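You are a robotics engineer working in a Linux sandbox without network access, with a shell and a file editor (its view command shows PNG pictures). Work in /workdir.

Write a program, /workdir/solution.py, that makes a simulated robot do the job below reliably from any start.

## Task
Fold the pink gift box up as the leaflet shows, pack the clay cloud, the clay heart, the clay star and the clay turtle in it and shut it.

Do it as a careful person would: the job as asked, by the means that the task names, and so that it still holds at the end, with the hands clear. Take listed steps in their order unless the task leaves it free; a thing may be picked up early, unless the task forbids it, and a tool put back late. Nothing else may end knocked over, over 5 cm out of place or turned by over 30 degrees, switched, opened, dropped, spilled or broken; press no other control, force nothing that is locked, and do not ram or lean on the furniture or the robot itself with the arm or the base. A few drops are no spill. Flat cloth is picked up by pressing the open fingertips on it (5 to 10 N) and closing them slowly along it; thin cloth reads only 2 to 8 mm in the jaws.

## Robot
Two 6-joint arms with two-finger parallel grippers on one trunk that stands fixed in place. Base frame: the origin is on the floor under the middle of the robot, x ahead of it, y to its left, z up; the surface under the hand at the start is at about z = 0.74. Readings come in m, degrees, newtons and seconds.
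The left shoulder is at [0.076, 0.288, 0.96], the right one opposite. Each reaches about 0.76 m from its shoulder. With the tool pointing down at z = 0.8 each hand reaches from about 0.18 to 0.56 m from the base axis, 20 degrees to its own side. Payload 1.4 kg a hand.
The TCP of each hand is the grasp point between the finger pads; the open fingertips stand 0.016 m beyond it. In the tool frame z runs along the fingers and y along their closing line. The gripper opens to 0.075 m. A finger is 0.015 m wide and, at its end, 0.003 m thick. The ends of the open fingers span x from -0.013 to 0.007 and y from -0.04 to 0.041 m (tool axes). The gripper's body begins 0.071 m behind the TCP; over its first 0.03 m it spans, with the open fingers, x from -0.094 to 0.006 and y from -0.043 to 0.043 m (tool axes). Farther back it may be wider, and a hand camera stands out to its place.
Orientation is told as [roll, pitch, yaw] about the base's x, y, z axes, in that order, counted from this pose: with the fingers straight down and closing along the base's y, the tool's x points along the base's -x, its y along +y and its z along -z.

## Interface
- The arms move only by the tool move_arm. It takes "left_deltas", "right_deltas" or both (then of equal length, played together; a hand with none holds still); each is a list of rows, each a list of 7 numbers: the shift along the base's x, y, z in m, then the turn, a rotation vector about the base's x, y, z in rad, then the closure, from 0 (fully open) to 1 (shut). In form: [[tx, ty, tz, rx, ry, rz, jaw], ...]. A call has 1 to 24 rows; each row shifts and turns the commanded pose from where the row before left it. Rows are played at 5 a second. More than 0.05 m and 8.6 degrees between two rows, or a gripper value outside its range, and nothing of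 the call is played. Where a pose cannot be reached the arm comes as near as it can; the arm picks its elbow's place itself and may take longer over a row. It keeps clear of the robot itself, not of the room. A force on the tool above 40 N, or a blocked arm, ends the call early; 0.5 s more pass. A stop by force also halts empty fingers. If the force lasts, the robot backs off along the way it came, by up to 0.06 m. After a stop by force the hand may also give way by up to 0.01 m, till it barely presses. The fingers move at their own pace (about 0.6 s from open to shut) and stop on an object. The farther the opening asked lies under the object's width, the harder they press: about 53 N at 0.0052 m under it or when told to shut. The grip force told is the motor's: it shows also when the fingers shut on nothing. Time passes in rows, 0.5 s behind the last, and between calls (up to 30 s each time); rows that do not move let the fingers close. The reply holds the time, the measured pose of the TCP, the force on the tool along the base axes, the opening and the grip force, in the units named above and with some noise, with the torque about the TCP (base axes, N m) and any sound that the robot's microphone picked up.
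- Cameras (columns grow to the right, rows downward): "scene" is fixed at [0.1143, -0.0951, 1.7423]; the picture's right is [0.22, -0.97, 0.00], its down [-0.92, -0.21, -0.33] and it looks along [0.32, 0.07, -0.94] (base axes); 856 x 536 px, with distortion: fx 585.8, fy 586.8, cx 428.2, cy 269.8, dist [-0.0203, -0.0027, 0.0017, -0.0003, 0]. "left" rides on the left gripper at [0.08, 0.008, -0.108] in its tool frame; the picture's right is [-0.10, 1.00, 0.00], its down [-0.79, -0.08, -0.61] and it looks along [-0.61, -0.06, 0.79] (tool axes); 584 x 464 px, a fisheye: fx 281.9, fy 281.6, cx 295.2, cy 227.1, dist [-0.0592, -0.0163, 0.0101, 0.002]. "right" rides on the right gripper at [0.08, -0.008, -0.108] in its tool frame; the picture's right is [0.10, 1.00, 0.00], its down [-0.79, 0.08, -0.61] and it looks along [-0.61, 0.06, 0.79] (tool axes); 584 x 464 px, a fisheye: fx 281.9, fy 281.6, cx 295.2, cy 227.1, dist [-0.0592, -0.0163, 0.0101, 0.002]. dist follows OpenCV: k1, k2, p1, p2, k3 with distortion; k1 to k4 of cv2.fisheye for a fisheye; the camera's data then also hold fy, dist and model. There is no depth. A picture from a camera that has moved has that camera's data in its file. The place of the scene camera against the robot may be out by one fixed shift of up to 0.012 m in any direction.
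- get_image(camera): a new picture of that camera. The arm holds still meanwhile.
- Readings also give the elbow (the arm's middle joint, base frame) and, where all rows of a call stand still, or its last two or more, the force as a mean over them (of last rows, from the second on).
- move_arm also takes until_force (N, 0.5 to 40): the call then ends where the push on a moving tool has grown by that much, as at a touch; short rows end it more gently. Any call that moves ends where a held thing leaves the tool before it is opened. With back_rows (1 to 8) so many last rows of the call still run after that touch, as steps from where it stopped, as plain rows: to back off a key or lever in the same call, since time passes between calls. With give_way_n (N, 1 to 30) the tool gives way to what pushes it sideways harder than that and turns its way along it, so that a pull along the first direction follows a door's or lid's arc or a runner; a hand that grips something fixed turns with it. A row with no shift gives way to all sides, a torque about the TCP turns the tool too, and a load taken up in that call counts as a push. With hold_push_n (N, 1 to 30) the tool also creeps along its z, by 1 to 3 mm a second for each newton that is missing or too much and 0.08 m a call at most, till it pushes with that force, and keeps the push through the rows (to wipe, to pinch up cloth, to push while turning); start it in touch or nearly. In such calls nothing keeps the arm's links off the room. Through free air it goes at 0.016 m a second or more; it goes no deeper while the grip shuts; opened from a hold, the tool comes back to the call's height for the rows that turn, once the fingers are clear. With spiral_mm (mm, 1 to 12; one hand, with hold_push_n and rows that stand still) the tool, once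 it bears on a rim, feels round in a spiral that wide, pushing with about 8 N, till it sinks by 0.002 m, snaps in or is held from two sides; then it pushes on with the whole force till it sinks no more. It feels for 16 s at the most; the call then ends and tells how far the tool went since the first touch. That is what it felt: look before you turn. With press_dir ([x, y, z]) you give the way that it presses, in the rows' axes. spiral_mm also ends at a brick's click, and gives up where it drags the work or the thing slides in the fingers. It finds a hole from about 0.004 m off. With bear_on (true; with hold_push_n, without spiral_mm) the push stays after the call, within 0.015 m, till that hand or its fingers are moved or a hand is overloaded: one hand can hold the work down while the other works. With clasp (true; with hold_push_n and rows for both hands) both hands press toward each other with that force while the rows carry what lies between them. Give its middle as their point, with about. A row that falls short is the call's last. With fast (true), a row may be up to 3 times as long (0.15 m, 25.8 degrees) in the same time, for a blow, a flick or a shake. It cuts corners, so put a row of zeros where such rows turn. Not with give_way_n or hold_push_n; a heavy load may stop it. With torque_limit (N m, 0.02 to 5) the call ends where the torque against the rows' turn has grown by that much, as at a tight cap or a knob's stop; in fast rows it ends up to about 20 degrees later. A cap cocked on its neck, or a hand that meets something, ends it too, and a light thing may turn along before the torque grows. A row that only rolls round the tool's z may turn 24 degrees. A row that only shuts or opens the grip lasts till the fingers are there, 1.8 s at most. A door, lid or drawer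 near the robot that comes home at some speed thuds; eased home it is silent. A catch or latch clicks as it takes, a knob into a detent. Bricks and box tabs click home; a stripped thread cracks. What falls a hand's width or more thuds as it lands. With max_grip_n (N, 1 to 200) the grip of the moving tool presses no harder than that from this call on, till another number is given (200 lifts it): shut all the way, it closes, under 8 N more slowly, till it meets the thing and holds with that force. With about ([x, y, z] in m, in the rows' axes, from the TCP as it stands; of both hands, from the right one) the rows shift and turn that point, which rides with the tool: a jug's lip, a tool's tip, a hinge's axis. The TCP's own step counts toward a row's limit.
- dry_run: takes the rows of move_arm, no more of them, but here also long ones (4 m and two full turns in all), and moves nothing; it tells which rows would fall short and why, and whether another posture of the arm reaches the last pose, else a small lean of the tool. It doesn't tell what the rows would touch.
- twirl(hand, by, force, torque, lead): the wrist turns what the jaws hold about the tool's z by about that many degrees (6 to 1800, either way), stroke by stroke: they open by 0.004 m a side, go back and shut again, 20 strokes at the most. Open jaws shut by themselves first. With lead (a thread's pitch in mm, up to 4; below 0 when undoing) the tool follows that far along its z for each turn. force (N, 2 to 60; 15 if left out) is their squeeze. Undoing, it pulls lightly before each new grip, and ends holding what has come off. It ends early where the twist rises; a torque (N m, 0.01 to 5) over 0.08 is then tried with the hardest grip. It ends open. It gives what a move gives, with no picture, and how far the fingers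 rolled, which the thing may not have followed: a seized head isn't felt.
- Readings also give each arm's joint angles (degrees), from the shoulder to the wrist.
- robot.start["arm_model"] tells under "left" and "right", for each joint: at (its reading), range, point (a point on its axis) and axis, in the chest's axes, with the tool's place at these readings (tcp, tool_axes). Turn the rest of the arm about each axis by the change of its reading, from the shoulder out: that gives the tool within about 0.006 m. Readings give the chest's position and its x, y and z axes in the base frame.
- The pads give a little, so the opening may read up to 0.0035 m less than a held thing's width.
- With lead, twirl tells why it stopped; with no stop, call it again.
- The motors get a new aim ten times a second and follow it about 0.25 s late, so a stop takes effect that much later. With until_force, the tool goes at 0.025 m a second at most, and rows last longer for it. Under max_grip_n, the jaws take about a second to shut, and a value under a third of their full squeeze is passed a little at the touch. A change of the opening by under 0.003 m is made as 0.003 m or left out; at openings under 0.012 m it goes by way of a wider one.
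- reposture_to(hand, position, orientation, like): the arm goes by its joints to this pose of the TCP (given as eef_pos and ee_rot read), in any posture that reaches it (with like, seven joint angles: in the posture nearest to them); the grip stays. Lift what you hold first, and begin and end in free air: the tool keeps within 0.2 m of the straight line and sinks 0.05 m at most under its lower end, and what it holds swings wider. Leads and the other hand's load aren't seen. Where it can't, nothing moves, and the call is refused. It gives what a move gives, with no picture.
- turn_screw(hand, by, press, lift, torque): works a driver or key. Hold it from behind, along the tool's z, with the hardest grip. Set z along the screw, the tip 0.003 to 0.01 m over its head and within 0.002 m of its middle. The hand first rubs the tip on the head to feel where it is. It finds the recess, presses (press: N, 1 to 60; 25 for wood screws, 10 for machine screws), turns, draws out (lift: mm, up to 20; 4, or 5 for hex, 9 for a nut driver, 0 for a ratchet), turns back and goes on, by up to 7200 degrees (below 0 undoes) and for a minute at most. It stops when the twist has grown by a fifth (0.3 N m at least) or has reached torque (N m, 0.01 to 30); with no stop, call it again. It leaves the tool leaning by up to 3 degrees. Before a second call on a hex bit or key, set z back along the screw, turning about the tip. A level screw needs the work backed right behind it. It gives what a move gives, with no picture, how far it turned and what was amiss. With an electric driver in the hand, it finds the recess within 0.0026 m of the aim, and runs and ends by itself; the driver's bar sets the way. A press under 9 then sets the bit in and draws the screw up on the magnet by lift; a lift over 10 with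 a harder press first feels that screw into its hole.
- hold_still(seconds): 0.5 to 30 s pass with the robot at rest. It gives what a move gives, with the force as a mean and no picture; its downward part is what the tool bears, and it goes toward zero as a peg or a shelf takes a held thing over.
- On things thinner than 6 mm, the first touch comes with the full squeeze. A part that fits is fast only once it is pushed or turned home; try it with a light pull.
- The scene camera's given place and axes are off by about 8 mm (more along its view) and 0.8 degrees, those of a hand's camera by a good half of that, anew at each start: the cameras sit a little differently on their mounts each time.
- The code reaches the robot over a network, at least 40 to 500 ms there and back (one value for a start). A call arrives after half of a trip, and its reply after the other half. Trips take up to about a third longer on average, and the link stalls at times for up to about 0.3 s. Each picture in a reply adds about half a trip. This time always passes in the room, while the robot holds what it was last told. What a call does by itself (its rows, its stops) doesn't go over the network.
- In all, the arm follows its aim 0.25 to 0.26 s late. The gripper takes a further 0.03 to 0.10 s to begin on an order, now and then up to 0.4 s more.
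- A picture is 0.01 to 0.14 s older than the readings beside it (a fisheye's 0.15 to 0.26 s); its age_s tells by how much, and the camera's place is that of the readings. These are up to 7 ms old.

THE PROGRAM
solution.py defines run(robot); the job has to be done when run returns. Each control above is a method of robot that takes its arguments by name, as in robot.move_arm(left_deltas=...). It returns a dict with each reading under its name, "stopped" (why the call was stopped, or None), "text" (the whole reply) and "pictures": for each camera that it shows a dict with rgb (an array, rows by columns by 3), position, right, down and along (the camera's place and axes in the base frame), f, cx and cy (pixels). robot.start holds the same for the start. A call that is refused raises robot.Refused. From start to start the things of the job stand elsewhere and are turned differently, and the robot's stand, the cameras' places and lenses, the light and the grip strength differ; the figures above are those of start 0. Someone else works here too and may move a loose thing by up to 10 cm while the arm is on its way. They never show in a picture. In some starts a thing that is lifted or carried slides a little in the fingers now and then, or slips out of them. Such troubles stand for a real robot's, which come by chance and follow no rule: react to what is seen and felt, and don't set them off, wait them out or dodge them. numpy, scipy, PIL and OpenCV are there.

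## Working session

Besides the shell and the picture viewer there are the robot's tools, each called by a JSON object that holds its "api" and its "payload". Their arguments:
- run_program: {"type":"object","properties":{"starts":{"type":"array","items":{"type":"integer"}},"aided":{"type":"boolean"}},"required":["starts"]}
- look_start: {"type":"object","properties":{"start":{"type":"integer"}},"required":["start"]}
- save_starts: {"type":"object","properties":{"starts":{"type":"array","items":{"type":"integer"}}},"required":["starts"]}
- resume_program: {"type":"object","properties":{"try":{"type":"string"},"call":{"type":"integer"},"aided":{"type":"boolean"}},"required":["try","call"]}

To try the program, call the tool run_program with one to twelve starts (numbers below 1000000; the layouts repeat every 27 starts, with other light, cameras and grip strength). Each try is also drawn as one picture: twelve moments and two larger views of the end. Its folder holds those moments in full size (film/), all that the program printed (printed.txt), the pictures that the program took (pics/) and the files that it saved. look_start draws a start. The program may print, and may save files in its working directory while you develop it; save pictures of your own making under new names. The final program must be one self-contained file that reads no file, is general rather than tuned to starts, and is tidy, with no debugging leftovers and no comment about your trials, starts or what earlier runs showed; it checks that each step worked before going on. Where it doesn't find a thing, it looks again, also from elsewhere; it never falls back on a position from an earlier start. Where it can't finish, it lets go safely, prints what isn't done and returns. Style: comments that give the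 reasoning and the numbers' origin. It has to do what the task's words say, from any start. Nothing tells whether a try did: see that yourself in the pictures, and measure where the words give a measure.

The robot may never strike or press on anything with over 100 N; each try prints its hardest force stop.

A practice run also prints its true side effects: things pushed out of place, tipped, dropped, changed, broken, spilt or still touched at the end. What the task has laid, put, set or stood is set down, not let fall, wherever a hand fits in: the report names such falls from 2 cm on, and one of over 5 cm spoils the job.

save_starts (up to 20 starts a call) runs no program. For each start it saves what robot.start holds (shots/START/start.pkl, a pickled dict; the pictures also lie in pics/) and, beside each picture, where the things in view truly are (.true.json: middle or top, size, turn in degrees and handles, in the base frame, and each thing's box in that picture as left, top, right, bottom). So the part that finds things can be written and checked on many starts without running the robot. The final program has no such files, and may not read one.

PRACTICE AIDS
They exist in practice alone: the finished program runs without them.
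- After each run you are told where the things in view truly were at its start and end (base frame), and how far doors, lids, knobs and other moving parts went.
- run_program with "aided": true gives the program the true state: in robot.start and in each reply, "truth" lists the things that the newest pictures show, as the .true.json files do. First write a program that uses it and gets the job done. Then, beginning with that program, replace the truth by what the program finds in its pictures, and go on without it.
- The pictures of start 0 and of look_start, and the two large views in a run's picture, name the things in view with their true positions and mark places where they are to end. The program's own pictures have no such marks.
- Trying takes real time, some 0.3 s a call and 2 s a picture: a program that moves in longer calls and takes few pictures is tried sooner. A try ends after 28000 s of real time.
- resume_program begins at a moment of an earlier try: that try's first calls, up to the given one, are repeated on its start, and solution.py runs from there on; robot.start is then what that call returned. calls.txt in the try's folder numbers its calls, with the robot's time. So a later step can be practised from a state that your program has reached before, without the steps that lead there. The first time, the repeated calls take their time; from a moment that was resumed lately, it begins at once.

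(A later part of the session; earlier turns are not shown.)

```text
truly, at the start (base frame, m): pink gift box middle [0.335, -0.003, 0.741], turned -127.0 degrees; clay cloud middle [0.517, 0.167, 0.749], turned -125.0 degrees; pink gift box inside top [0.336, -0.004, 0.743], turned -127.0 degrees; clay heart middle [0.41, 0.205, 0.749], turned -56.0 degrees; clay star middle [0.319, -0.287, 0.749], turned -116.0 degrees; clay turtle middle [0.531, -0.312, 0.749], turned -20.0 degrees; pink gift box right back ear middle [0.359, -0.149, 0.741], turned to 0.0 degrees (shut 90.0, open 0.0); pink gift box right lid wing middle [0.45, -0.203, 0.741], turned to 0.0 degrees (shut 90.0, open 0.0); pink gift box right side middle [0.274, -0.085, 0.741], turned to -0.0 degrees (shut 90.0, open 0.0); pink gift box back wall middle [0.421, -0.067, 0.741], turned to -0.0 degrees (shut 90.0, open 0.0); pink gift box lid middle [0.502, -0.128, 0.741], turned to 0.0 degrees (shut 90.0, open 0.0); pink gift box left front ear middle [0.309, 0.143, 0.741], turned to -0.0 degrees (shut 90.0, open 0.0); pink gift box front wall middle [0.248, 0.061, 0.741], turned to -0.0 degrees (shut 90.0, open 0.0); pink gift box wall top middle [0.225, 0.078, 0.741], turned to -0.0 degrees (shut 90.0, open 0.0); pink gift box left side middle [0.396, 0.079, 0.741], turned to -0.0 degrees (shut 90.0, open 0.0); pink gift box inner wall middle [0.202, 0.095, 0.741], turned to 0.0 degrees (shut 90.0, open 0.0)
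truly, at the end (base frame, m): pink gift box middle [0.335, -0.003, 0.741], turned -127.0 degrees; clay cloud middle [0.517, 0.167, 0.749], turned -125.0 degrees; pink gift box inside top [0.336, -0.004, 0.743], turned -127.0 degrees; clay star middle [0.319, -0.287, 0.749], turned -116.0 degrees; clay turtle middle [0.531, -0.312, 0.749], turned -20.0 degrees; pink gift box left front ear middle [0.309, 0.143, 0.741], turned to -0.0 degrees (shut 90.0, open 0.0); pink gift box right back ear middle [0.359, -0.149, 0.741], turned to 0.0 degrees (shut 90.0, open 0.0); pink gift box inner wall middle [0.202, 0.095, 0.741], turned to 0.0 degrees (shut 90.0, open 0.0); pink gift box right lid wing middle [0.45, -0.203, 0.741], turned to 0.0 degrees (shut 90.0, open 0.0); pink gift box right side middle [0.274, -0.085, 0.741], turned to -0.0 degrees (shut 90.0, open 0.0); pink gift box wall top middle [0.225, 0.078, 0.741], turned to -0.0 degrees (shut 90.0, open 0.0); pink gift box front wall middle [0.248, 0.061, 0.741], turned to -0.0 degrees (shut 90.0, open 0.0); pink gift box left side middle [0.396, 0.079, 0.741], turned to -0.0 degrees (shut 90.0, open 0.0); pink gift box back wall middle [0.421, -0.067, 0.741], turned to -0.0 degrees (shut 90.0, open 0.0); pink gift box right front ear middle [0.187, -0.021, 0.741], turned to -0.0 degrees (shut 90.0, open 0.0); pink gift box lid middle [0.502, -0.128, 0.741], turned to 0.0 degrees (shut 90.0, open 0.0)
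truly, parts that move: pink gift box right back ear turns from 90 (shut) to 0 (open) degrees: 0 at the start, 0 to 0 on the way, 0 at the end; pink gift box right lid wing turns from 90 (shut) to 0 (open) degrees: 0 at the start, 0 to 0 on the way, 0 at the end; pink gift box right side turns from 90 (shut) to 0 (open) degrees: -0 at the start, -0 to -0 on the way, -0 at the end; pink gift box back wall turns from 90 (shut) to 0 (open) degrees: -0 at the start, -0 to -0 on the way, -0 at the end; pink gift box lid turns from 90 (shut) to 0 (open) degrees: 0 at the start, 0 to 0 on the way, 0 at the end; pink gift box left front ear turns from 90 (shut) to 0 (open) degrees: -0 at the start, -0 to -0 on the way, -0 at the end; pink gift box front wall turns from 90 (shut) to 0 (open) degrees: -0 at the start, -0 to -0 on the way, -0 at the end; pink gift box wall top turns from 90 (shut) to 0 (open) degrees: -0 at the start, -0 to -0 on the way, -0 at the end
Trouble in putting the cloud aside: the cloud is not where it was seen
Trouble in putting the cloud aside: the cloud is not where it was seen
Trouble in putting the cloud aside: the cloud is not where it was seen
Trouble in putting the cloud aside: the cloud is not where it was seen
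Trouble in putting the cloud aside: the cloud is not where it was seen
Trouble in putting the cloud aside: the cloud is not where it was seen
Trouble in putting the cloud aside: the cloud is not where it was seen
Not done: putting the cloud aside, and what follows it.

start 37: the program ran to its end; ended at 1277 s after 668 calls; force stops 0; side effects: none; picture: runs/066_start37/film.png
truly, at the start (base frame, m): pink gift box middle [0.394, -0.111, 0.741], turned -95.0 degrees; clay cloud middle [0.327, 0.147, 0.749], turned 72.0 degrees; pink gift box inside top [0.396, -0.111, 0.743], turned -95.0 degrees; clay heart middle [0.469, 0.308, 0.749], turned 124.0 degrees; clay star middle [0.545, -0.301, 0.749], turned -6.0 degrees; clay turtle middle [0.653, -0.307, 0.749], turned 171.0 degrees; pink gift box right side middle [0.385, -0.212, 0.741], turned to -0.0 degrees (shut 90.0, open 0.0); pink gift box right front ear middle [0.278, -0.202, 0.741], turned to -0.0 degrees (shut 90.0, open 0.0); pink gift box left front ear middle [0.297, 0.001, 0.741], turned to -0.0 degrees (shut 90.0, open 0.0); pink gift box left side middle [0.404, -0.009, 0.741], turned to -0.0 degrees (shut 90.0, open 0.0); pink gift box right back ear middle [0.491, -0.222, 0.741], turned to 0.0 degrees (shut 90.0, open 0.0); pink gift box front wall middle [0.287, -0.1, 0.741], turned to -0.0 degrees (shut 90.0, open 0.0); pink gift box wall top middle [0.259, -0.098, 0.741], turned to -0.0 degrees (shut 90.0, open 0.0); pink gift box back wall middle [0.501, -0.121, 0.741], turned to -0.0 degrees (shut 90.0, open 0.0); pink gift box inner wall middle [0.23, -0.095, 0.741], turned to 0.0 degrees (shut 90.0, open 0.0); pink gift box left back ear middle [0.51,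 -0.019, 0.741], turned to 0.0 degrees (shut 90.0, open 0.0)
truly, at the end (base frame, m): pink gift box wall top middle [0.427, -0.12, 0.793], turned to 82.4 degrees (shut 90.0, open 0.0); pink gift box front wall middle [0.427, -0.123, 0.767], turned to 89.5 degrees (shut 90.0, open 0.0); pink gift box inner wall middle [0.428, -0.116, 0.768], turned to 96.7 degrees (shut 90.0, open 0.0); pink gift box left side middle [0.359, -0.034, 0.767], turned to 90.2 degrees (shut 90.0, open 0.0); pink gift box left lid wing middle [0.365, -0.03, 0.769], turned to 92.5 degrees (shut 90.0, open 0.0); pink gift box left back ear middle [0.396, 0.041, 0.767], turned to 89.5 degrees (shut 90.0, open 0.0); pink gift box lid middle [0.436, -0.035, 0.789], turned to 94.8 degrees (shut 90.0, open 0.0); pink gift box back wall middle [0.444, 0.04, 0.767], turned to 87.7 degrees (shut 90.0, open 0.0); pink gift box right side middle [0.511, -0.05, 0.767], turned to 89.9 degrees (shut 90.0, open 0.0)
truly, parts that move: pink gift box right side turns from 90 (shut) to 0 (open) degrees: -0 at the start, -0 to 148.2 on the way, 89.9 at the end; pink gift box right front ear turns from 90 (shut) to 0 (open) degrees: -0 at the start, -27.5 to 140.8 on the way, 89.6 at the end; pink gift box left front ear turns from 90 (shut) to 0 (open) degrees: -0 at the start, -20.1 to 142.2 on the way, 89.6 at the end; pink gift box left side turns from 90 (shut) to 0 (open) degrees: -0 at the start, -0 to 145.3 on the way, 90.2 at the end; pink gift box right back ear turns from 90 (shut) to 0 (open) degrees: 0 at the start, -27.8 to 147.7 on the way, 89.5 at the end; pink gift box front wall turns from 90 (shut) to 0 (open) degrees: -0 at the start, -1.1 to 90.9 on the way, 89.5 at the end; pink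 gift box wall top turns from 90 (shut) to 0 (open) degrees: -0 at the start, -0 to 90.8 on the way, 82.4 at the end; pink gift box back wall turns from 90 (shut) to 0 (open) degrees: -0 at the start, -0 to 90.5 on the way, 87.7 at the end
The box is folded, packed and shut.

start 41: the program ran to its end; ended at 1894 s after 988 calls; force stops 2, the hardest at 40 N; side effects: none; picture: runs/066_start41/film.png
truly, at the start (base frame, m): pink gift box middle [0.396, -0.045, 0.741], turned -121.0 degrees; clay cloud middle [0.522, 0.106, 0.749], turned 26.0 degrees; pink gift box inside top [0.398, -0.046, 0.743], turned -121.0 degrees; clay heart middle [0.409, 0.23, 0.749], turned 1.0 degrees; clay star middle [0.632, -0.314, 0.749], turned 129.0 degrees; clay turtle middle [0.765, -0.162, 0.749], turned -39.0 degrees; pink gift box right side middle [0.344, -0.132, 0.741], turned to -0.0 degrees (shut 90.0, open 0.0); pink gift box right back ear middle [0.435, -0.187, 0.741], turned to 0.0 degrees (shut 90.0, open 0.0); pink gift box right front ear middle [0.252, -0.076, 0.741], turned to -0.0 degrees (shut 90.0, open 0.0); pink gift box inner wall middle [0.256, 0.04, 0.741], turned to 0.0 degrees (shut 90.0, open 0.0); pink gift box wall top middle [0.28, 0.026, 0.741], turned to -0.0 degrees (shut 90.0, open 0.0); pink gift box left front ear middle [0.357, 0.098, 0.741], turned to -0.0 degrees (shut 90.0, open 0.0); pink gift box back wall middle [0.488, -0.101, 0.741], turned to -0.0 degrees (shut 90.0, open 0.0); pink gift box front wall middle [0.305, 0.011, 0.741], turned to -0.0 degrees (shut 90.0, open 0.0); pink gift box right lid wing middle [0.531, -0.234, 0.741], turned to 0.0 degrees (shut 90.0, open 0.0); pink gift box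 lid middle [0.575, -0.153, 0.741], turned to 0.0 degrees (shut 90.0, open 0.0)
truly, at the end (base frame, m): pink gift box wall top middle [0.438, -0.115, 0.793], turned to 81.8 degrees (shut 90.0, open 0.0); pink gift box front wall middle [0.437, -0.118, 0.767], turned to 89.5 degrees (shut 90.0, open 0.0); pink gift box left back ear middle [0.411, 0.047, 0.767], turned to 89.4 degrees (shut 90.0, open 0.0); pink gift box inner wall middle [0.438, -0.111, 0.768], turned to 97.3 degrees (shut 90.0, open 0.0); pink gift box lid flap middle [0.439, -0.107, 0.773], turned to 87.8 degrees (shut 90.0, open 0.0); pink gift box back wall middle [0.46, 0.045, 0.767], turned to 87.5 degrees (shut 90.0, open 0.0); pink gift box left side middle [0.373, -0.027, 0.767], turned to 89.6 degrees (shut 90.0, open 0.0); pink gift box left lid wing middle [0.378, -0.024, 0.774], turned to 92.1 degrees (shut 90.0, open 0.0); pink gift box lid middle [0.449, -0.03, 0.793], turned to 91.8 degrees (shut 90.0, open 0.0); pink gift box right side middle [0.524, -0.047, 0.767], turned to 89.6 degrees (shut 90.0, open 0.0); box leaflet middle [0.707, 0.248, 0.873], turned -102.0 degrees
truly, parts that move: pink gift box right side turns from 90 (shut) to 0 (open) degrees: -0 at the start, -0 to 148.4 on the way, 89.6 at the end; pink gift box right back ear turns from 90 (shut) to 0 (open) degrees: 0 at the start, -27.9 to 151.9 on the way, 89.4 at the end; pink gift box right front ear turns from 90 (shut) to 0 (open) degrees: -0 at the start, -27.8 to 142.5 on the way, 89.6 at the end; pink gift box inner wall turns from 90 (shut) to 0 (open) degrees: 0 at the start, -0.1 to 110.7 on the way, 97.3 at the end; pink gift box wall top turns from 90 (shut) to 0 (open) degrees: -0 at the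 start, -4.3 to 97.1 on the way, 81.8 at the end; pink gift box left front ear turns from 90 (shut) to 0 (open) degrees: -0 at the start, -27 to 141.8 on the way, 89.6 at the end; pink gift box back wall turns from 90 (shut) to 0 (open) degrees: -0 at the start, -0 to 90.5 on the way, 87.5 at the end; pink gift box front wall turns from 90 (shut) to 0 (open) degrees: -0 at the start, -1.7 to 90.7 on the way, 89.5 at the end
Trouble in putting the cloud aside: no way to carry the cloud
Trouble in putting the cloud aside: no way to carry the cloud
Trouble in putting the cloud aside: no way to carry the cloud
Trouble in raising the first side: the blank slips off the finger
Trouble in rolling the front over: stopped in row 3 (right hand): the held thing left the tool; the commanded pose is now the meas
Trouble in rolling the front over: the tabs have not clicked
Trouble in rolling the front over: the card does not look as it should
Trouble in rolling the front over: stopped in row 6 (left hand): the force on the tool passed its limit at 40 N (the readings are 
The box is folded, packed and shut.

start 42: the program ran to its end; ended at 1686 s after 767 calls; force stops 0; side effects: none; picture: runs/066_start42/film.png
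truly, at the start (base frame, m): pink gift box middle [0.391, -0.077, 0.741], turned -80.0 degrees; clay cloud middle [0.441, 0.287, 0.749], turned 59.0 degrees; pink gift box inside top [0.393, -0.077, 0.743], turned -80.0 degrees; clay heart middle [0.538, 0.203, 0.749], turned -160.0 degrees; clay star middle [0.724, -0.168, 0.749], turned -41.0 degrees; clay turtle middle [0.531, -0.236, 0.749], turned -69.0 degrees; pink gift box right front ear middle [0.304, -0.196, 0.741], turned to -0.0 degrees (shut 90.0, open 0.0); pink gift box right side middle [0.409, -0.177, 0.741], turned to -0.0 degrees (shut 90.0, open 0.0); pink gift box front wall middle [0.286, -0.096, 0.741], turned to -0.0 degrees (shut 90.0, open 0.0); pink gift box wall top middle [0.257, -0.101, 0.741], turned to -0.0 degrees (shut 90.0, open 0.0); pink gift box inner wall middle [0.229, -0.106, 0.741], turned to 0.0 degrees (shut 90.0, open 0.0); pink gift box left side middle [0.373, 0.024, 0.741], turned to -0.0 degrees (shut 90.0, open 0.0); pink gift box right back ear middle [0.514, -0.158, 0.741], turned to 0.0 degrees (shut 90.0, open 0.0); pink gift box left back ear middle [0.478, 0.042, 0.741], turned to 0.0 degrees (shut 90.0, open 0.0); pink gift box back wall middle [0.497, -0.058, 0.741], turned to -0.0 degrees (shut 90.0, open 0.0); pink gift box left front ear middle [0.268, 0.005, 0.741], turned to -0.0 degrees (shut 90.0, open 0.0)
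truly, at the end (base frame, m): pink gift box inside top [0.384, -0.166, 0.743], turned 159.0 degrees; pink gift box back wall middle [0.355, -0.241, 0.767], turned to 88.9 degrees (shut 90.0, open 0.0); pink gift box lid middle [0.383, -0.17, 0.789], turned to 93.6 degrees (shut 90.0, open 0.0); pink gift box right lid wing middle [0.317, -0.142, 0.769], turned to 92.0 degrees (shut 90.0, open 0.0); pink gift box right side middle [0.314, -0.137, 0.767], turned to 90.4 degrees (shut 90.0, open 0.0); pink gift box left side middle [0.456, -0.193, 0.767], turned to 89.6 degrees (shut 90.0, open 0.0); pink gift box wall top middle [0.413, -0.092, 0.793], turned to 87.1 degrees (shut 90.0, open 0.0); pink gift box lid flap middle [0.411, -0.099, 0.765], turned to 86.4 degrees (shut 90.0, open 0.0); pink gift box inner wall middle [0.412, -0.095, 0.768], turned to 92.0 degrees (shut 90.0, open 0.0); pink gift box front wall middle [0.415, -0.089, 0.767], turned to 89.4 degrees (shut 90.0, open 0.0)
truly, parts that move: pink gift box right front ear turns from 90 (shut) to 0 (open) degrees: -0 at the start, -27.9 to 142 on the way, 89.6 at the end; pink gift box right side turns from 90 (shut) to 0 (open) degrees: -0 at the start, -0.1 to 148.5 on the way, 90.4 at the end; pink gift box front wall turns from 90 (shut) to 0 (open) degrees: -0 at the start, -3.5 to 90.7 on the way, 89.4 at the end; pink gift box wall top turns from 90 (shut) to 0 (open) degrees: -0 at the start, -0 to 97.2 on the way, 87.1 at the end; pink gift box inner wall turns from 90 (shut) to 0 (open) degrees: 0 at the start, 0 to 111.8 on the way, 92 at the end; pink gift box left side turns from 90 (shut) to 0 (open) degrees: -0 at the start, -0 to 148.2 on the way, 89.6 at the end; pink gift box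 right back ear turns from 90 (shut) to 0 (open) degrees: 0 at the start, -28.3 to 152 on the way, 89.6 at the end; pink gift box left back ear turns from 90 (shut) to 0 (open) degrees: 0 at the start, -27.8 to 151.8 on the way, 89.5 at the end
Trouble in packing the cloud: stopped in row 3 (left hand): the held thing left the tool; the commanded pose is now the measured o
The box is folded, packed and shut.

start 48: the program ran to its end; ended at 1447 s after 749 calls; force stops 0; side effects: none; picture: runs/066_start48/film.png
truly, at the start (base frame, m): pink gift box middle [0.367, -0.116, 0.741], turned -82.0 degrees; clay cloud middle [0.311, 0.134, 0.749], turned 121.0 degrees; pink gift box inside top [0.369, -0.116, 0.743], turned -82.0 degrees; clay heart middle [0.462, 0.165, 0.749], turned -142.0 degrees; clay star middle [0.402, -0.269, 0.749], turned -61.0 degrees; clay turtle middle [0.553, -0.316, 0.749], turned 120.0 degrees; pink gift box right side middle [0.381, -0.217, 0.741], turned to -0.0 degrees (shut 90.0, open 0.0); pink gift box right front ear middle [0.274, -0.231, 0.741], turned to -0.0 degrees (shut 90.0, open 0.0); pink gift box left side middle [0.353, -0.015, 0.741], turned to -0.0 degrees (shut 90.0, open 0.0); pink gift box front wall middle [0.261, -0.13, 0.741], turned to -0.0 degrees (shut 90.0, open 0.0); pink gift box left front ear middle [0.247, -0.029, 0.741], turned to -0.0 degrees (shut 90.0, open 0.0); pink gift box wall top middle [0.232, -0.134, 0.741], turned to -0.0 degrees (shut 90.0, open 0.0); pink gift box inner wall middle [0.204, -0.138, 0.741], turned to 0.0 degrees (shut 90.0, open 0.0); pink gift box right back ear middle [0.487, -0.202, 0.741], turned to 0.0 degrees (shut 90.0, open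 0.0); pink gift box left back ear middle [0.459, 0.0, 0.741], turned to 0.0 degrees (shut 90.0, open 0.0); pink gift box back wall middle [0.473, -0.101, 0.741], turned to -0.0 degrees (shut 90.0, open 0.0)
truly, at the end (base frame, m): pink gift box middle [0.395, -0.042, 0.741], turned -179.0 degrees; pink gift box back wall middle [0.396, -0.125, 0.767], turned to 87.5 degrees (shut 90.0, open 0.0); pink gift box right lid wing middle [0.323, -0.047, 0.772], turned to 91.8 degrees (shut 90.0, open 0.0); pink gift box right side middle [0.318, -0.043, 0.767], turned to 90.2 degrees (shut 90.0, open 0.0); pink gift box lid middle [0.395, -0.049, 0.792], turned to 92.8 degrees (shut 90.0, open 0.0); pink gift box wall top middle [0.394, 0.037, 0.793], turned to 85.1 degrees (shut 90.0, open 0.0); pink gift box front wall middle [0.394, 0.04, 0.767], turned to 89.5 degrees (shut 90.0, open 0.0); pink gift box inner wall middle [0.394, 0.033, 0.768], turned to 94.1 degrees (shut 90.0, open 0.0); pink gift box lid flap middle [0.394, 0.028, 0.771], turned to 86.9 degrees (shut 90.0, open 0.0); pink gift box left side middle [0.471, -0.041, 0.767], turned to 90.0 degrees (shut 90.0, open 0.0); box leaflet middle [0.641, 0.277, 0.873], turned -97.0 degrees
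truly, parts that move: pink gift box right side turns from 90 (shut) to 0 (open) degrees: -0 at the start, -0 to 145.5 on the way, 90.2 at the end; pink gift box right front ear turns from 90 (shut) to 0 (open) degrees: -0 at the start, -20.4 to 141.9 on the way, 89.6 at the end; pink gift box left side turns from 90 (shut) to 0 (open) degrees: -0 at the start, -0 to 151 on the way, 90 at the end; pink gift box front wall turns from 90 (shut) to 0 (open) degrees: -0 at the start, -6.5 to 90.7 on the way, 89.5 at the end; pink gift box left front ear turns from 90 (shut) to 0 (open) degrees: -0 at the start, -36.9 to 141.8 on the way, 89.6 at the end; pink gift box wall top turns from 90 (shut) to 0 (open) degrees: -0 at the start, -0 to 96.9 on the way, 85.1 at the end; pink gift box inner wall turns from 90 (shut) to 0 (open) degrees: 0 at the start, -1.3 to 110.8 on the way, 94.1 at the end; pink gift box right back ear turns from 90 (shut) to 0 (open) degrees: 0 at the start, -20.7 to 150.4 on the way, 89.5 at the end
Trouble in putting the star aside: the star is not in the right hand
Trouble in packing the turtle: stopped in row 24 (left hand): the held thing left the tool; the commanded pose is now the measured
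The box is folded, packed and shut.

start 51: the program ran to its end; ended at 1899 s after 811 calls; force stops 0; side effects: none; picture: runs/066_start51/film.png
truly, at the start (base frame, m): pink gift box middle [0.448, -0.052, 0.741], turned -128.0 degrees; clay cloud middle [0.507, 0.192, 0.749], turned 179.0 degrees; pink gift box inside top [0.449, -0.053, 0.743], turned -128.0 degrees; clay heart middle [0.35, 0.168, 0.749], turned -179.0 degrees; clay star middle [0.32, -0.261, 0.749], turned -156.0 degrees; clay turtle middle [0.631, -0.358, 0.749], turned -152.0 degrees; pink gift box right side middle [0.385, -0.132, 0.741], turned to -0.0 degrees (shut 90.0, open 0.0); pink gift box right back ear middle [0.469, -0.198, 0.741], turned to 0.0 degrees (shut 90.0, open 0.0); pink gift box inner wall middle [0.318, 0.05, 0.741], turned to 0.0 degrees (shut 90.0, open 0.0); pink gift box wall top middle [0.341, 0.032, 0.741], turned to -0.0 degrees (shut 90.0, open 0.0); pink gift box left front ear middle [0.426, 0.095, 0.741], turned to -0.0 degrees (shut 90.0, open 0.0); pink gift box front wall middle [0.364, 0.014, 0.741], turned to -0.0 degrees (shut 90.0, open 0.0); pink gift box right front ear middle [0.301, -0.066, 0.741], turned to -0.0 degrees (shut 90.0, open 0.0); pink gift box right lid wing middle [0.559, -0.255, 0.741], turned to 0.0 degrees (shut 90.0, open 0.0); pink gift box back wall middle [0.532, -0.118, 0.741], turned to -0.0 degrees (shut 90.0, open 0.0); pink gift box lid middle [0.613, -0.181, 0.741], turned to 0.0 degrees (shut 90.0, open 0.0)
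truly, at the end (base frame, m): pink gift box wall top middle [0.423, -0.117, 0.793], turned to 87.1 degrees (shut 90.0, open 0.0); pink gift box front wall middle [0.422, -0.121, 0.767], turned to 89.4 degrees (shut 90.0, open 0.0); pink gift box inner wall middle [0.423, -0.114, 0.768], turned to 92.0 degrees (shut 90.0, open 0.0); pink gift box lid flap middle [0.423, -0.109, 0.769], turned to 86.4 degrees (shut 90.0, open 0.0); pink gift box left back ear middle [0.382, 0.042, 0.767], turned to 89.4 degrees (shut 90.0, open 0.0); pink gift box left side middle [0.35, -0.036, 0.767], turned to 89.6 degrees (shut 90.0, open 0.0); pink gift box left lid wing middle [0.355, -0.032, 0.772], turned to 93.1 degrees (shut 90.0, open 0.0); pink gift box back wall middle [0.43, 0.044, 0.767], turned to 87.6 degrees (shut 90.0, open 0.0); pink gift box lid middle [0.426, -0.032, 0.791], turned to 93.3 degrees (shut 90.0, open 0.0); pink gift box right side middle [0.503, -0.042, 0.767], turned to 89.6 degrees (shut 90.0, open 0.0)
truly, parts that move: pink gift box right side turns from 90 (shut) to 0 (open) degrees: -0 at the start, -0 to 147.6 on the way, 89.6 at the end; pink gift box right back ear turns from 90 (shut) to 0 (open) degrees: 0 at the start, -26.3 to 151.8 on the way, 89.4 at the end; pink gift box inner wall turns from 90 (shut) to 0 (open) degrees: 0 at the start, 0 to 111.4 on the way, 92 at the end; pink gift box wall top turns from 90 (shut) to 0 (open) degrees: -0 at the start, -0 to 97.6 on the way, 87.1 at the end; pink gift box left front ear turns from 90 (shut) to 0 (open) degrees: -0 at the start, -28.2 to 141.5 on the way, 89.6 at the end; pink gift box front wall turns from 90 (shut) to 0 (open) degrees: -0 at the start, -4.3 to 90.8 on the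 way, 89.4 at the end; pink gift box right front ear turns from 90 (shut) to 0 (open) degrees: -0 at the start, -26 to 141.6 on the way, 89.6 at the end; pink gift box right lid wing turns from 90 (shut) to 0 (open) degrees: 0 at the start, 0 to 155.9 on the way, 92.2 at the end
Trouble in packing the star: the star is not in the left hand
Trouble in packing the star: stopped in row 3 (left hand): the held thing left the tool; the commanded pose is now the measured on
The box is folded, packed and shut.

start 52: the program ran to its end; ended at 1779 s after 770 calls; force stops 1, the hardest at 40 N; side effects: none; picture: runs/066_start52/film.png
truly, at the start (base frame, m): pink gift box middle [0.336, -0.076, 0.741], turned -82.0 degrees; clay cloud middle [0.329, 0.125, 0.749], turned 164.0 degrees; pink gift box inside top [0.337, -0.075, 0.743], turned -82.0 degrees; clay heart middle [0.497, 0.18, 0.749], turned 4.0 degrees; clay star middle [0.621, -0.261, 0.749], turned 87.0 degrees; clay turtle middle [0.431, -0.302, 0.749], turned -138.0 degrees; pink gift box right side middle [0.35, -0.177, 0.741], turned to -0.0 degrees (shut 90.0, open 0.0); pink gift box right front ear middle [0.244, -0.192, 0.741], turned to -0.0 degrees (shut 90.0, open 0.0); pink gift box left side middle [0.322, 0.025, 0.741], turned to -0.0 degrees (shut 90.0, open 0.0); pink gift box left front ear middle [0.215, 0.01, 0.741], turned to -0.0 degrees (shut 90.0, open 0.0); pink gift box right back ear middle [0.456, -0.162, 0.741], turned to 0.0 degrees (shut 90.0, open 0.0); pink gift box front wall middle [0.23, -0.091, 0.741], turned to -0.0 degrees (shut 90.0, open 0.0); pink gift box left back ear middle [0.427, 0.04, 0.741], turned to 0.0 degrees (shut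 90.0, open 0.0); pink gift box wall top middle [0.201, -0.095, 0.741], turned to -0.0 degrees (shut 90.0, open 0.0); pink gift box inner wall middle [0.173, -0.099, 0.741], turned to 0.0 degrees (shut 90.0, open 0.0); pink gift box back wall middle [0.442, -0.061, 0.741], turned to -0.0 degrees (shut 90.0, open 0.0)
truly, at the end (base frame, m): pink gift box inside top [0.444, -0.007, 0.743], turned -4.0 degrees; pink gift box left back ear middle [0.401, 0.072, 0.767], turned to 89.5 degrees (shut 90.0, open 0.0); pink gift box wall top middle [0.439, -0.087, 0.793], turned to 88.2 degrees (shut 90.0, open 0.0); pink gift box front wall middle [0.439, -0.091, 0.767], turned to 89.4 degrees (shut 90.0, open 0.0); pink gift box inner wall middle [0.439, -0.083, 0.768], turned to 91.0 degrees (shut 90.0, open 0.0); pink gift box lid flap middle [0.439, -0.079, 0.765], turned to 86.5 degrees (shut 90.0, open 0.0); pink gift box back wall middle [0.449, 0.073, 0.767], turned to 88.9 degrees (shut 90.0, open 0.0); pink gift box left lid wing middle [0.373, -0.001, 0.769], turned to 92.6 degrees (shut 90.0, open 0.0); pink gift box left side middle [0.367, -0.004, 0.767], turned to 89.6 degrees (shut 90.0, open 0.0); pink gift box lid middle [0.444, -0.003, 0.789], turned to 93.5 degrees (shut 90.0, open 0.0); box leaflet middle [0.667, 0.321, 0.873], turned -92.0 degrees
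truly, parts that move: pink gift box right side turns from 90 (shut) to 0 (open) degrees: -0 at the start, -0 to 147.2 on the way, 89.8 at the end; pink gift box right front ear turns from 90 (shut) to 0 (open) degrees: -0 at the start, -25.1 to 141.3 on the way, 89.6 at the end; pink gift box left side turns from 90 (shut) to 0 (open) degrees: -0 at the start, -0 to 148.1 on the way, 89.6 at the end; pink gift box left front ear turns from 90 (shut) to 0 (open) degrees: -0 at the start, -27.5 to 141.9 on the way, 89.6 at the end; pink gift box right back ear turns from 90 (shut) to 0 (open) degrees: 0 at the start, -25.4 to 151.8 on the way, 89.6 at the end; pink gift box front wall turns from 90 (shut) to 0 (open) degrees: -0 at the start, -0.7 to 90.6 on the way, 89.4 at the end; pink gift box left back ear turns from 90 (shut) to 0 (open) degrees: 0 at the start, -27.8 to 152.1 on the way, 89.5 at the end; pink gift box wall top turns from 90 (shut) to 0 (open) degrees: -0 at the start, -1.1 to 97.9 on the way, 88.2 at the end
Trouble in raising the first side: the blank slips off the finger
Trouble in packing the star: stopped in row 1 (left hand): the held thing left the tool; the commanded pose is now the measured on
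The box is folded, packed and shut.
```

```bash
cd /workdir && ls && ls runs | tail -20 && cat /tmp/kw/all.txt | tail -40 && wc -l src/*.py && cat dev/rl.py
```

```text
MUJOCO_LOG.TXT
__pycache__
dev
old
pics
runs
shots
solution.py
src
start0
065_start17
065_start18
065_start21
065_start24
065_start25
065_start6
065_start7
065_start8
066_start27
066_start28
066_start29
066_start31
066_start33
066_start34
066_start37
066_start41
066_start42
066_start48
066_start51
066_start52
27 ok 50s robot 1116s puclas puheas <t r0.61 l40 ro-0 b22> putuas putuas pustas pustas rafisi:0.91 ralesi:0.85 fo4ea:0.67 fo3ea:0.64 fo2ea:0.06 fo1ea:0.25 rafr:0.39 rofrov:0.51 raba:0.76 belewi:0.36 beriwi:0.46 befl:0.81 past:0.88 pahe pacl patu shli:0.77
28 ok 73s robot 1036s puheas putuas putuas pustas pustas rafisi:0.89 rarisi:0.85 fo4ea:0.57 fo3ea:0.63 fo2ea:-0.04 fo1ea:0.02 rafr:0.38 rofrov:0.48 raba:0.75 belewi:0.62 beriwi:0.43 befl:0.77 pacl:0.89 past pahe patu shli:0.70
29 ok 99s robot 1100s puheas puclas <s r0.69 l56 ro-39 b22> pustas pustas putuas putuas rafisi:0.89 rarisi:0.87 fo4ea:0.57 fo3ea:0.38 fo2ea:0.47 fo1ea:0.46 rafr:0.49 rofrov:0.80 raba:0.76 belewi:0.61 beriwi:0.42 befl:0.87 patu:0.90 pacl pahe past shli:0.70
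30 LEFT raising the right side 14s robot 440s <t r0.29 l44 ro17 b22> putuas pustas pustas <h r0.53 l52 ro-0 b8> puheas puheas rafisi:0.73 rafisi:1.00 [no way to reach it] rarisi:0.97 [no way to reach it] rarisi [no way to reach it] rarisi [no way to reach it] rarisi [no way to reach it] rarisi [no way to reach it] rarisi [no way to reach it] rarisi
31 ok 76s robot 1076s putuas pustas pustas rafisi:0.70 rarisi:0.90 fo4ea:0.57 fo3ea:0.34 fo2ea:0.49 fo1ea:0.44 rafr:0.15 rofrov:0.24 raba:0.75 belewi:0.63 beriwi:0.42 befl:0.72 pacl:0.88 past patu pahe shli:0.58
32 ok 81s robot 1087s puheas putuas putuas pustas pustas rafisi:0.93 rarisi:0.89 fo4ea:0.54 fo3ea:0.34 fo2ea:0.48 fo1ea:0.46 rafr:0.49 rofrov:0.80 raba:0.77 belewi:0.62 beriwi:0.43 befl:0.82 pacl:0.89 pahe past patu shli:0.70
33 ok 97s robot 1265s puheas puclas <s r0.54 l24 ro-0 b22> pustas pustas putuas putuas rafisi:0.98 ralesi:0.84 fo4ea:0.67 fo3ea:0.64 [the right hand cannot reach that far] fo2ea:-0.23 [the right hand cannot reach that far] fo2ea:-0.27 [the right hand cannot reach that far] fo2ea:-0.63 [the right hand cannot reach that far] fo2ea:-0.39 fo2ea:-0.92 fo1ea:0.11 rafr:0.50 rofrov:0.78 raba:0.73 belewi:0.62 beriwi:0.41 befl:0.85 pacl:0.87 pahe past patu shli:0.71
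34 ok 117s robot 1078s puheas puclas pustas pustas putuas putuas rafisi:0.92 rarisi:0.87 fo4ea:0.57 fo3ea:0.38 fo2ea:0.46 fo1ea:0.47 rafr:0.49 rofrov:0.80 raba:0.77 belewi:0.62 beriwi:0.40 befl:0.87 patu:0.90 pahe past pacl shli:0.70
35 ok 122s robot 1090s puclas <t r0.72 l64 ro44 b22> putuas putuas <s r0.55 l28 ro-0 b22> pustas pustas rafisi:0.94 rarisi:0.81 fo4ea:0.56 fo3ea:0.38 fo2ea:0.49 fo1ea:0.47 rafr:0.49 rofrov:0.73 raba:0.77 belewi:0.61 beriwi:0.39 befl:0.88 pahe:0.90 past pacl patu shli:0.71
36 ok 99s robot 1143s puclas <h r0.51 l52 ro-0 b8> puheas <s r0.63 l44 ro-0 b22> <s r0.55 l32 ro-0 b22> pustas pustas putuas putuas rafisi:0.89 rarisi:0.85 fo4ea:0.56 fo3ea:0.37 fo2ea:0.51 fo1ea:0.47 rafr:0.49 rofrov:0.80 raba:0.75 belewi:0.62 beriwi:0.43 befl:0.86 past:0.92 patu pahe pacl shli:0.70
37 ok 123s robot 1092s puclas pustas pustas <t r0.59 l36 ro-0 b22> putuas putuas rafisi:0.94 ralesi:0.85 fo4ea:0.67 fo3ea:0.65 fo2ea:0.33 fo1ea:0.38 rafr:0.41 rofrov:0.80 raba:0.78 belewi:0.62 beriwi:0.41 befl:0.85 pahe:0.87 patu pacl past shli:0.69
38 ok 87s robot 1079s puclas <s r0.57 l32 ro-0 b22> pustas pustas <t r0.64 l48 ro-0 b22> putuas putuas rafisi:0.93 ralesi:0.52 fo4ea:0.67 fo3ea:0.56 fo2ea:0.29 fo1ea:0.14 rafr:0.39 rofrov:0.60 raba:0.75 belewi:0.62 beriwi:0.44 befl:0.76 pahe:0.92 patu pacl past shli:0.71
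39 ok 101s robot 1111s puclas puheas pustas pustas putuas putuas rafisi:1.00 ralesi:0.82 fo4ea:0.61 fo3ea:0.52 fo2ea:0.36 fo1ea:0.41 rafr:0.47 rofrov:0.79 raba:0.72 belewi:0.63 beriwi:0.45 befl:0.73 patu:0.89 pahe past pacl shli:0.69
40 ok 130s robot 1060s puheas pustas pustas putuas putuas rafisi:0.84 rafisi:1.00 ralesi:0.74 fo4ea:0.67 fo3ea:0.63 fo2ea:0.06 fo1ea:0.40 rafr:0.45 rofrov:0.79 raba:0.75 belewi:0.63 beriwi:0.41 befl:0.74 pacl:0.94 patu pahe past shli:0.70
41 ok 94s robot 1372s puheas puclas <t r0.72 l64 ro-44 b22> <t r0.62 l44 ro-17 b22> <t r0.63 l48 ro-0 b22> <t r0.62 l48 ro-0 b22> <t r0.63 l48 ro-0 b22> [no way to carry the turtle] putuas <t r0.62 l44 ro-0 b22> <t r0.60 l32 ro-13 b14> <t r0.62 l44 ro-0 b22> <t r0.60 l28 ro-21 b22> <t r0.62 l48 ro-0 b22> [no way to carry the turtle] putuas <t r0.63 l48 ro-0 b22> <t r0.62 l44 ro-0 b22> <t r0.63 l48 ro-0 b22> <t r0.63 l44 ro-0 b22> <t r0.60 l32 ro-13 b22> putuas putuas <s r0.57 l32 ro-0 b22> pusta
42 ok 95s robot 1089s puheas <s r0.68 l56 ro39 b22> pustas pustas putuas putuas rafisi:1.00 ralesi:0.87 fo4ea:0.67 fo3ea:0.64 fo2ea:0.38 fo1ea:0.41 rafr:0.42 rofrov:0.80 raba:0.77 belewi:0.63 beriwi:0.41 befl:0.84 pacl:0.86 patu pahe past shli:0.70
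43 ok 75s robot 1048s puclas putuas putuas pustas pustas rafisi:0.66 rarisi:0.87 fo4ea:0.57 fo3ea:0.38 fo2ea:0.51 fo1ea:0.47 rafr:0.49 rofrov:0.80 raba:0.76 belewi:0.62 beriwi:0.40 befl:0.76 pahe:0.88 pacl patu past shli:0.70
44 ok 56s robot 1088s puclas puheas pustas pustas putuas putuas rafisi:0.21 rarisi:0.97 fo4ea:0.57 fo3ea:0.61 fo2ea:-0.09 fo1ea:0.20 rafr:0.38 rofrov:0.28 raba:0.71 belewi:0.34 beriwi:0.43 befl:0.79 pahe:0.88 patu pacl past shli:0.71
45 ok 79s robot 1062s puclas puheas <s r0.56 l32 ro-0 b22> pustas pustas putuas putuas rafisi:0.94 ralesi:0.86 fo4ea:0.67 fo3ea:0.65 fo2ea:0.22 fo1ea:0.41 rafr:0.42 rofrov:0.80 raba:0.79 belewi:0.63 beriwi:0.41 befl:0.83 patu:0.88 past pacl pahe shli:0.60
46 ok 79s robot 1041s puclas putuas putuas pustas pustas rafisi:0.93 rarisi:0.87 fo4ea:0.53 fo3ea:0.38 fo2ea:0.49 fo1ea:0.47 rafr:0.49 rofrov:0.80 raba:0.76 belewi:0.61 beriwi:0.40 befl:0.86 pahe:0.97 pacl past patu shli:0.70
47 ok 89s robot 1118s puclas puheas <t r0.71 l64 ro-44 b22> <t r0.60 l36 ro-0 b22> <t r0.56 l32 ro-0 b22> putuas putuas pustas pustas rafisi:0.94 rarisi:0.87 fo4ea:0.56 fo3ea:0.33 fo2ea:0.49 fo1ea:0.44 rafr:0.49 rofrov:0.80 raba:0.74 belewi:0.63 beriwi:0.43 befl:0.87 patu:0.88 pacl past pahe shli:0.70
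48 ok 66s robot 1072s puheas puclas pustas pustas putuas putuas rafisi:0.93 ralesi:0.38 fo4ea:0.61 fo3ea:0.58 fo2ea:0.01 fo1ea:0.17 rafr:0.42 rofrov:0.73 raba:0.74 belewi:0.60 beriwi:0.34 befl:0.77 patu:0.91 pacl pahe past shli:0.70
49 ok 76s robot 1137s puclas <s r0.59 l36 ro-0 b22> pustas pustas pustas putuas putuas putuas rafisi:0.74 rafisi:0.93 ralesi:0.85 fo4ea:0.67 fo3ea:0.66 fo2ea:0.12 fo1ea:0.37 rafr:0.36 rofrov:0.35 raba:0.70 belewi:0.36 beriwi:0.46 befl:0.81 patu:0.87 pahe pacl past shli:0.77
50 ok 65s robot 1119s puheas puclas <t r0.64 l48 ro-0 b22> putuas putuas pustas pustas rafisi:0.77 rarisi:0.89 fo4ea:0.57 fo3ea:0.61 fo2ea:0.04 fo1ea:0.23 rafr:0.40 rofrov:0.43 raba:0.74 belewi:0.33 beriwi:0.44 befl:0.74 past:0.87 pacl pahe patu shli:0.70
51 ok 74s robot 1141s puclas puheas pustas pustas pustas <t r0.57 l32 ro-0 b22> putuas putuas putuas [there is no room for the right hand] rafisi:0.10 rafisi:0.80 ralesi:0.85 fo4ea:0.67 fo3ea:0.65 fo2ea:0.22 fo1ea:0.41 rafr:0.42 rofrov:0.80 raba:0.77 belewi:0.62 beriwi:0.42 befl:0.82 past:0.87 pacl pahe patu shli:0.77
52 ok 61s robot 1113s puheas puclas <s r0.56 l32 ro-0 b22> pustas pustas putuas putuas rafisi:0.92 ralesi:0.78 fo4ea:0.67 fo3ea:0.65 fo2ea:0.06 fo1ea:0.26 rafr:0.31 rofrov:0.25 raba:0.70 belewi:0.36 beriwi:0.45 befl:0.73 past:0.84 patu pacl pahe shli:0.70
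53 LEFT folding 2 ears 26s robot 528s puheas puclas pustas pustas <t r0.65 l48 ro-0 b22> putuas putuas putuas putuas putuas [no free place for the turtle] putuas rafisi:0.91 ralesi:-0.15 fo4ea:0.67 fo3ea:0.52 [no way to reach it] fo2ea [no way to reach it] fo2ea [no way to reach it] fo2ea [no way to reach it] fo2ea [no way to reach it] fo2ea [no way to reach it] fo2ea [no way to reach it] fo2ea
   185 src/a_base.py
   149 src/b_card.py
   318 src/c_arm.py
   472 src/d_sight.py
   428 src/e_work.py
   525 src/f_steps.py
   343 src/g_job.py
  2420 total
# helpers for real-run logs
import pickle,sys,time,types,glob
for f in sorted(glob.glob('/workdir/src/[a-g]_*.py')): exec(compile(open(f).read(),f,'exec'))
np.set_printoptions(suppress=True,linewidth=200,precision=2)
class Loader(pickle.Unpickler):
    def persistent_load(s,n): return globals()[n]
def load(p): return Loader(open(p,'rb')).load()
def rundir(r): return r if r.startswith('/') else '/workdir/runs/'+r
def logs(r):
    L=load(rundir(r)+'/log.pkl'); F=sorted(glob.glob(rundir(r)+'/pics/*.png'),key=lambda p:int(p.split('/')[-1].split('_')[0]))
    for e,f in zip(L['looks'][::-1],F[::-1]): e['file']=f
    return L
def start(r): return pickle.load(open('/workdir/shots/%d/start.pkl'%(int(r.split('start' if 'start' in r else 'tw')[1])%27),'rb'))
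def job(r,n=None):
    ns=sorted(int(p.split('job')[-1][:-4]) for p in glob.glob(rundir(r)+'/job*.pkl')); n=max(k for k in ns if n is None or k<=n)
    return load(rundir(r)+'/job%d.pkl'%n)
def pic(S,r,e):
    for a in S.arms: a.joints,a.goal,a.offsets,mount,a.opening,a.wanted_opening=e['arms'][a.name]
    p=dict(e['pic'])
    if 'rgb' not in p: p['rgb']=cv2.imread(e['file'])[...,::-1].copy()
    P=Picture(p,{'left':S.left,'right':S.right}.get(e['cam']),np.vstack([a.balls() for a in S.arms if a.name!=e['cam']])); P.entry=e; return P
def draw(S,p,state=None,tag=''):
    state=S.state if state is None else state
    im=p.rgb[...,::-1].copy(); e=Edges(S.card_of(state),S.camera(p,state)[0],p)
    if len(e.panels):
        m=e.find(np.full(len(e.panels),2.5))
        for c,f,x in zip(e.centres,e.free,m): cv2.circle(im,tuple((c*16).astype(int)),18,((0,200,0) if f else (255,128,0)) if abs(x)<2.5 else (0,0,255),-1,cv2.LINE_AA,4)
    im=cv2.resize(im,(584,464)); cv2.putText(im,'%d %s'%(p.entry['n'],tag),(4,18),0,.6,(0,255,255),2); return im
def sheet(ims,path='/workdir/pics/a.jpg',cols=3,scale=1):
    ims=ims+[0*ims[0]]*(-len(ims)%cols); im=np.vstack([np.hstack(ims[i:i+cols]) for i in range(0,len(ims),cols)]); cv2.imwrite(path,cv2.resize(im,None,fx=scale,fy=scale,interpolation=cv2.INTER_AREA))
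def show(r,ns,scale=.8,cols=3):
    L=logs(r); ims=[]
    for e in L['looks']:
        if e['n'] in ns:
            S=job(r,max(e['n'],60)) if not r.startswith('/') else Job(types.SimpleNamespace(start=start(r))); p=pic(S,r,e)
            for a in S.arms: a.mount=e['arms'][a.name][3]
            ims.append(draw(S,p,e.get('post',S.state)))
    sheet(ims,scale=scale,cols=cols)
def moves(r,a,b,hand):
    for m in logs(r)['moves']:
        if a<=m['n']<=b:
            R=m['r']; T,F,pt,op,off=m['aim'][hand]; q=np.radians(R[hand+'_joint angles'] if hand+'_joint angles' in R else R[hand+'_joints'])[Chain.REAL]
            ch=Chain(start(r)['arm_model'][hand],np.array(start(r)['chest position'])); tool=pose(Rotation.from_euler('xyz',R[hand+'_ee_rot'],degrees=True).as_matrix()@TOOL_DOWN,R[hand+'_eef_pos']); tool=ch.forward(ch.solve(tool)[0]+off)[0]
            print(m['n'],'/'.join(m['by'][-2:]),'tip',((apply(tool,TIP)-[0,0,TABLE])*1e3).round(),'off',((apply(tool,TIP)-apply(T,TIP))*1e3).round(),'z',tool[:3,2],'q',np.degrees(q).round(),'F',F.round(),R[hand+'_contact_force'],'op %.1f'%(R[hand+'_opening']*1e3),'g',R[hand+'_gripper_force'])
def fingers(r,a,b,hand,truth=True):
    """both fingertips in the box's true axes (mm)"""
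    L=logs(r); ch=Chain(start(r)['arm_model'][hand],np.array(start(r)['chest position']))
    for m in L['moves']:
        if a<=m['n']<=b:
            R=m['r']; T,F,pt,op,off=m['aim'][hand]; tool=pose(Rotation.from_euler('xyz',R[hand+'_ee_rot'],degrees=True).as_matrix()@TOOL_DOWN,R[hand+'_eef_pos']); tool=ch.forward(ch.solve(tool)[0]+off)[0]
            e=([e for e in L['looks'] if 'place' in e['truth']][:1]+[e for e in L['looks'] if e['n']<=m['n'] and 'place' in e['truth']])[-1]; B=inverse(place_at(*e['truth']['place']) if truth else m['card'][0]); o=R[hand+'_opening']
            f=lambda t,o: sorted([tuple((apply(B@t,TIP+[0,s*o/2,0])*1e3).round().astype(int).tolist()) for s in (1,-1)])
            print(m['n'],m['by'][-1],*f(tool,o),'aim',*f(T,op),'F',(B[:3,:3]@F).round(1),(-B[:3,:3]@R[hand+'_contact_force']).round(1),'op %.1f'%(o*1e3),'g',R[hand+'_gripper_force'])
```

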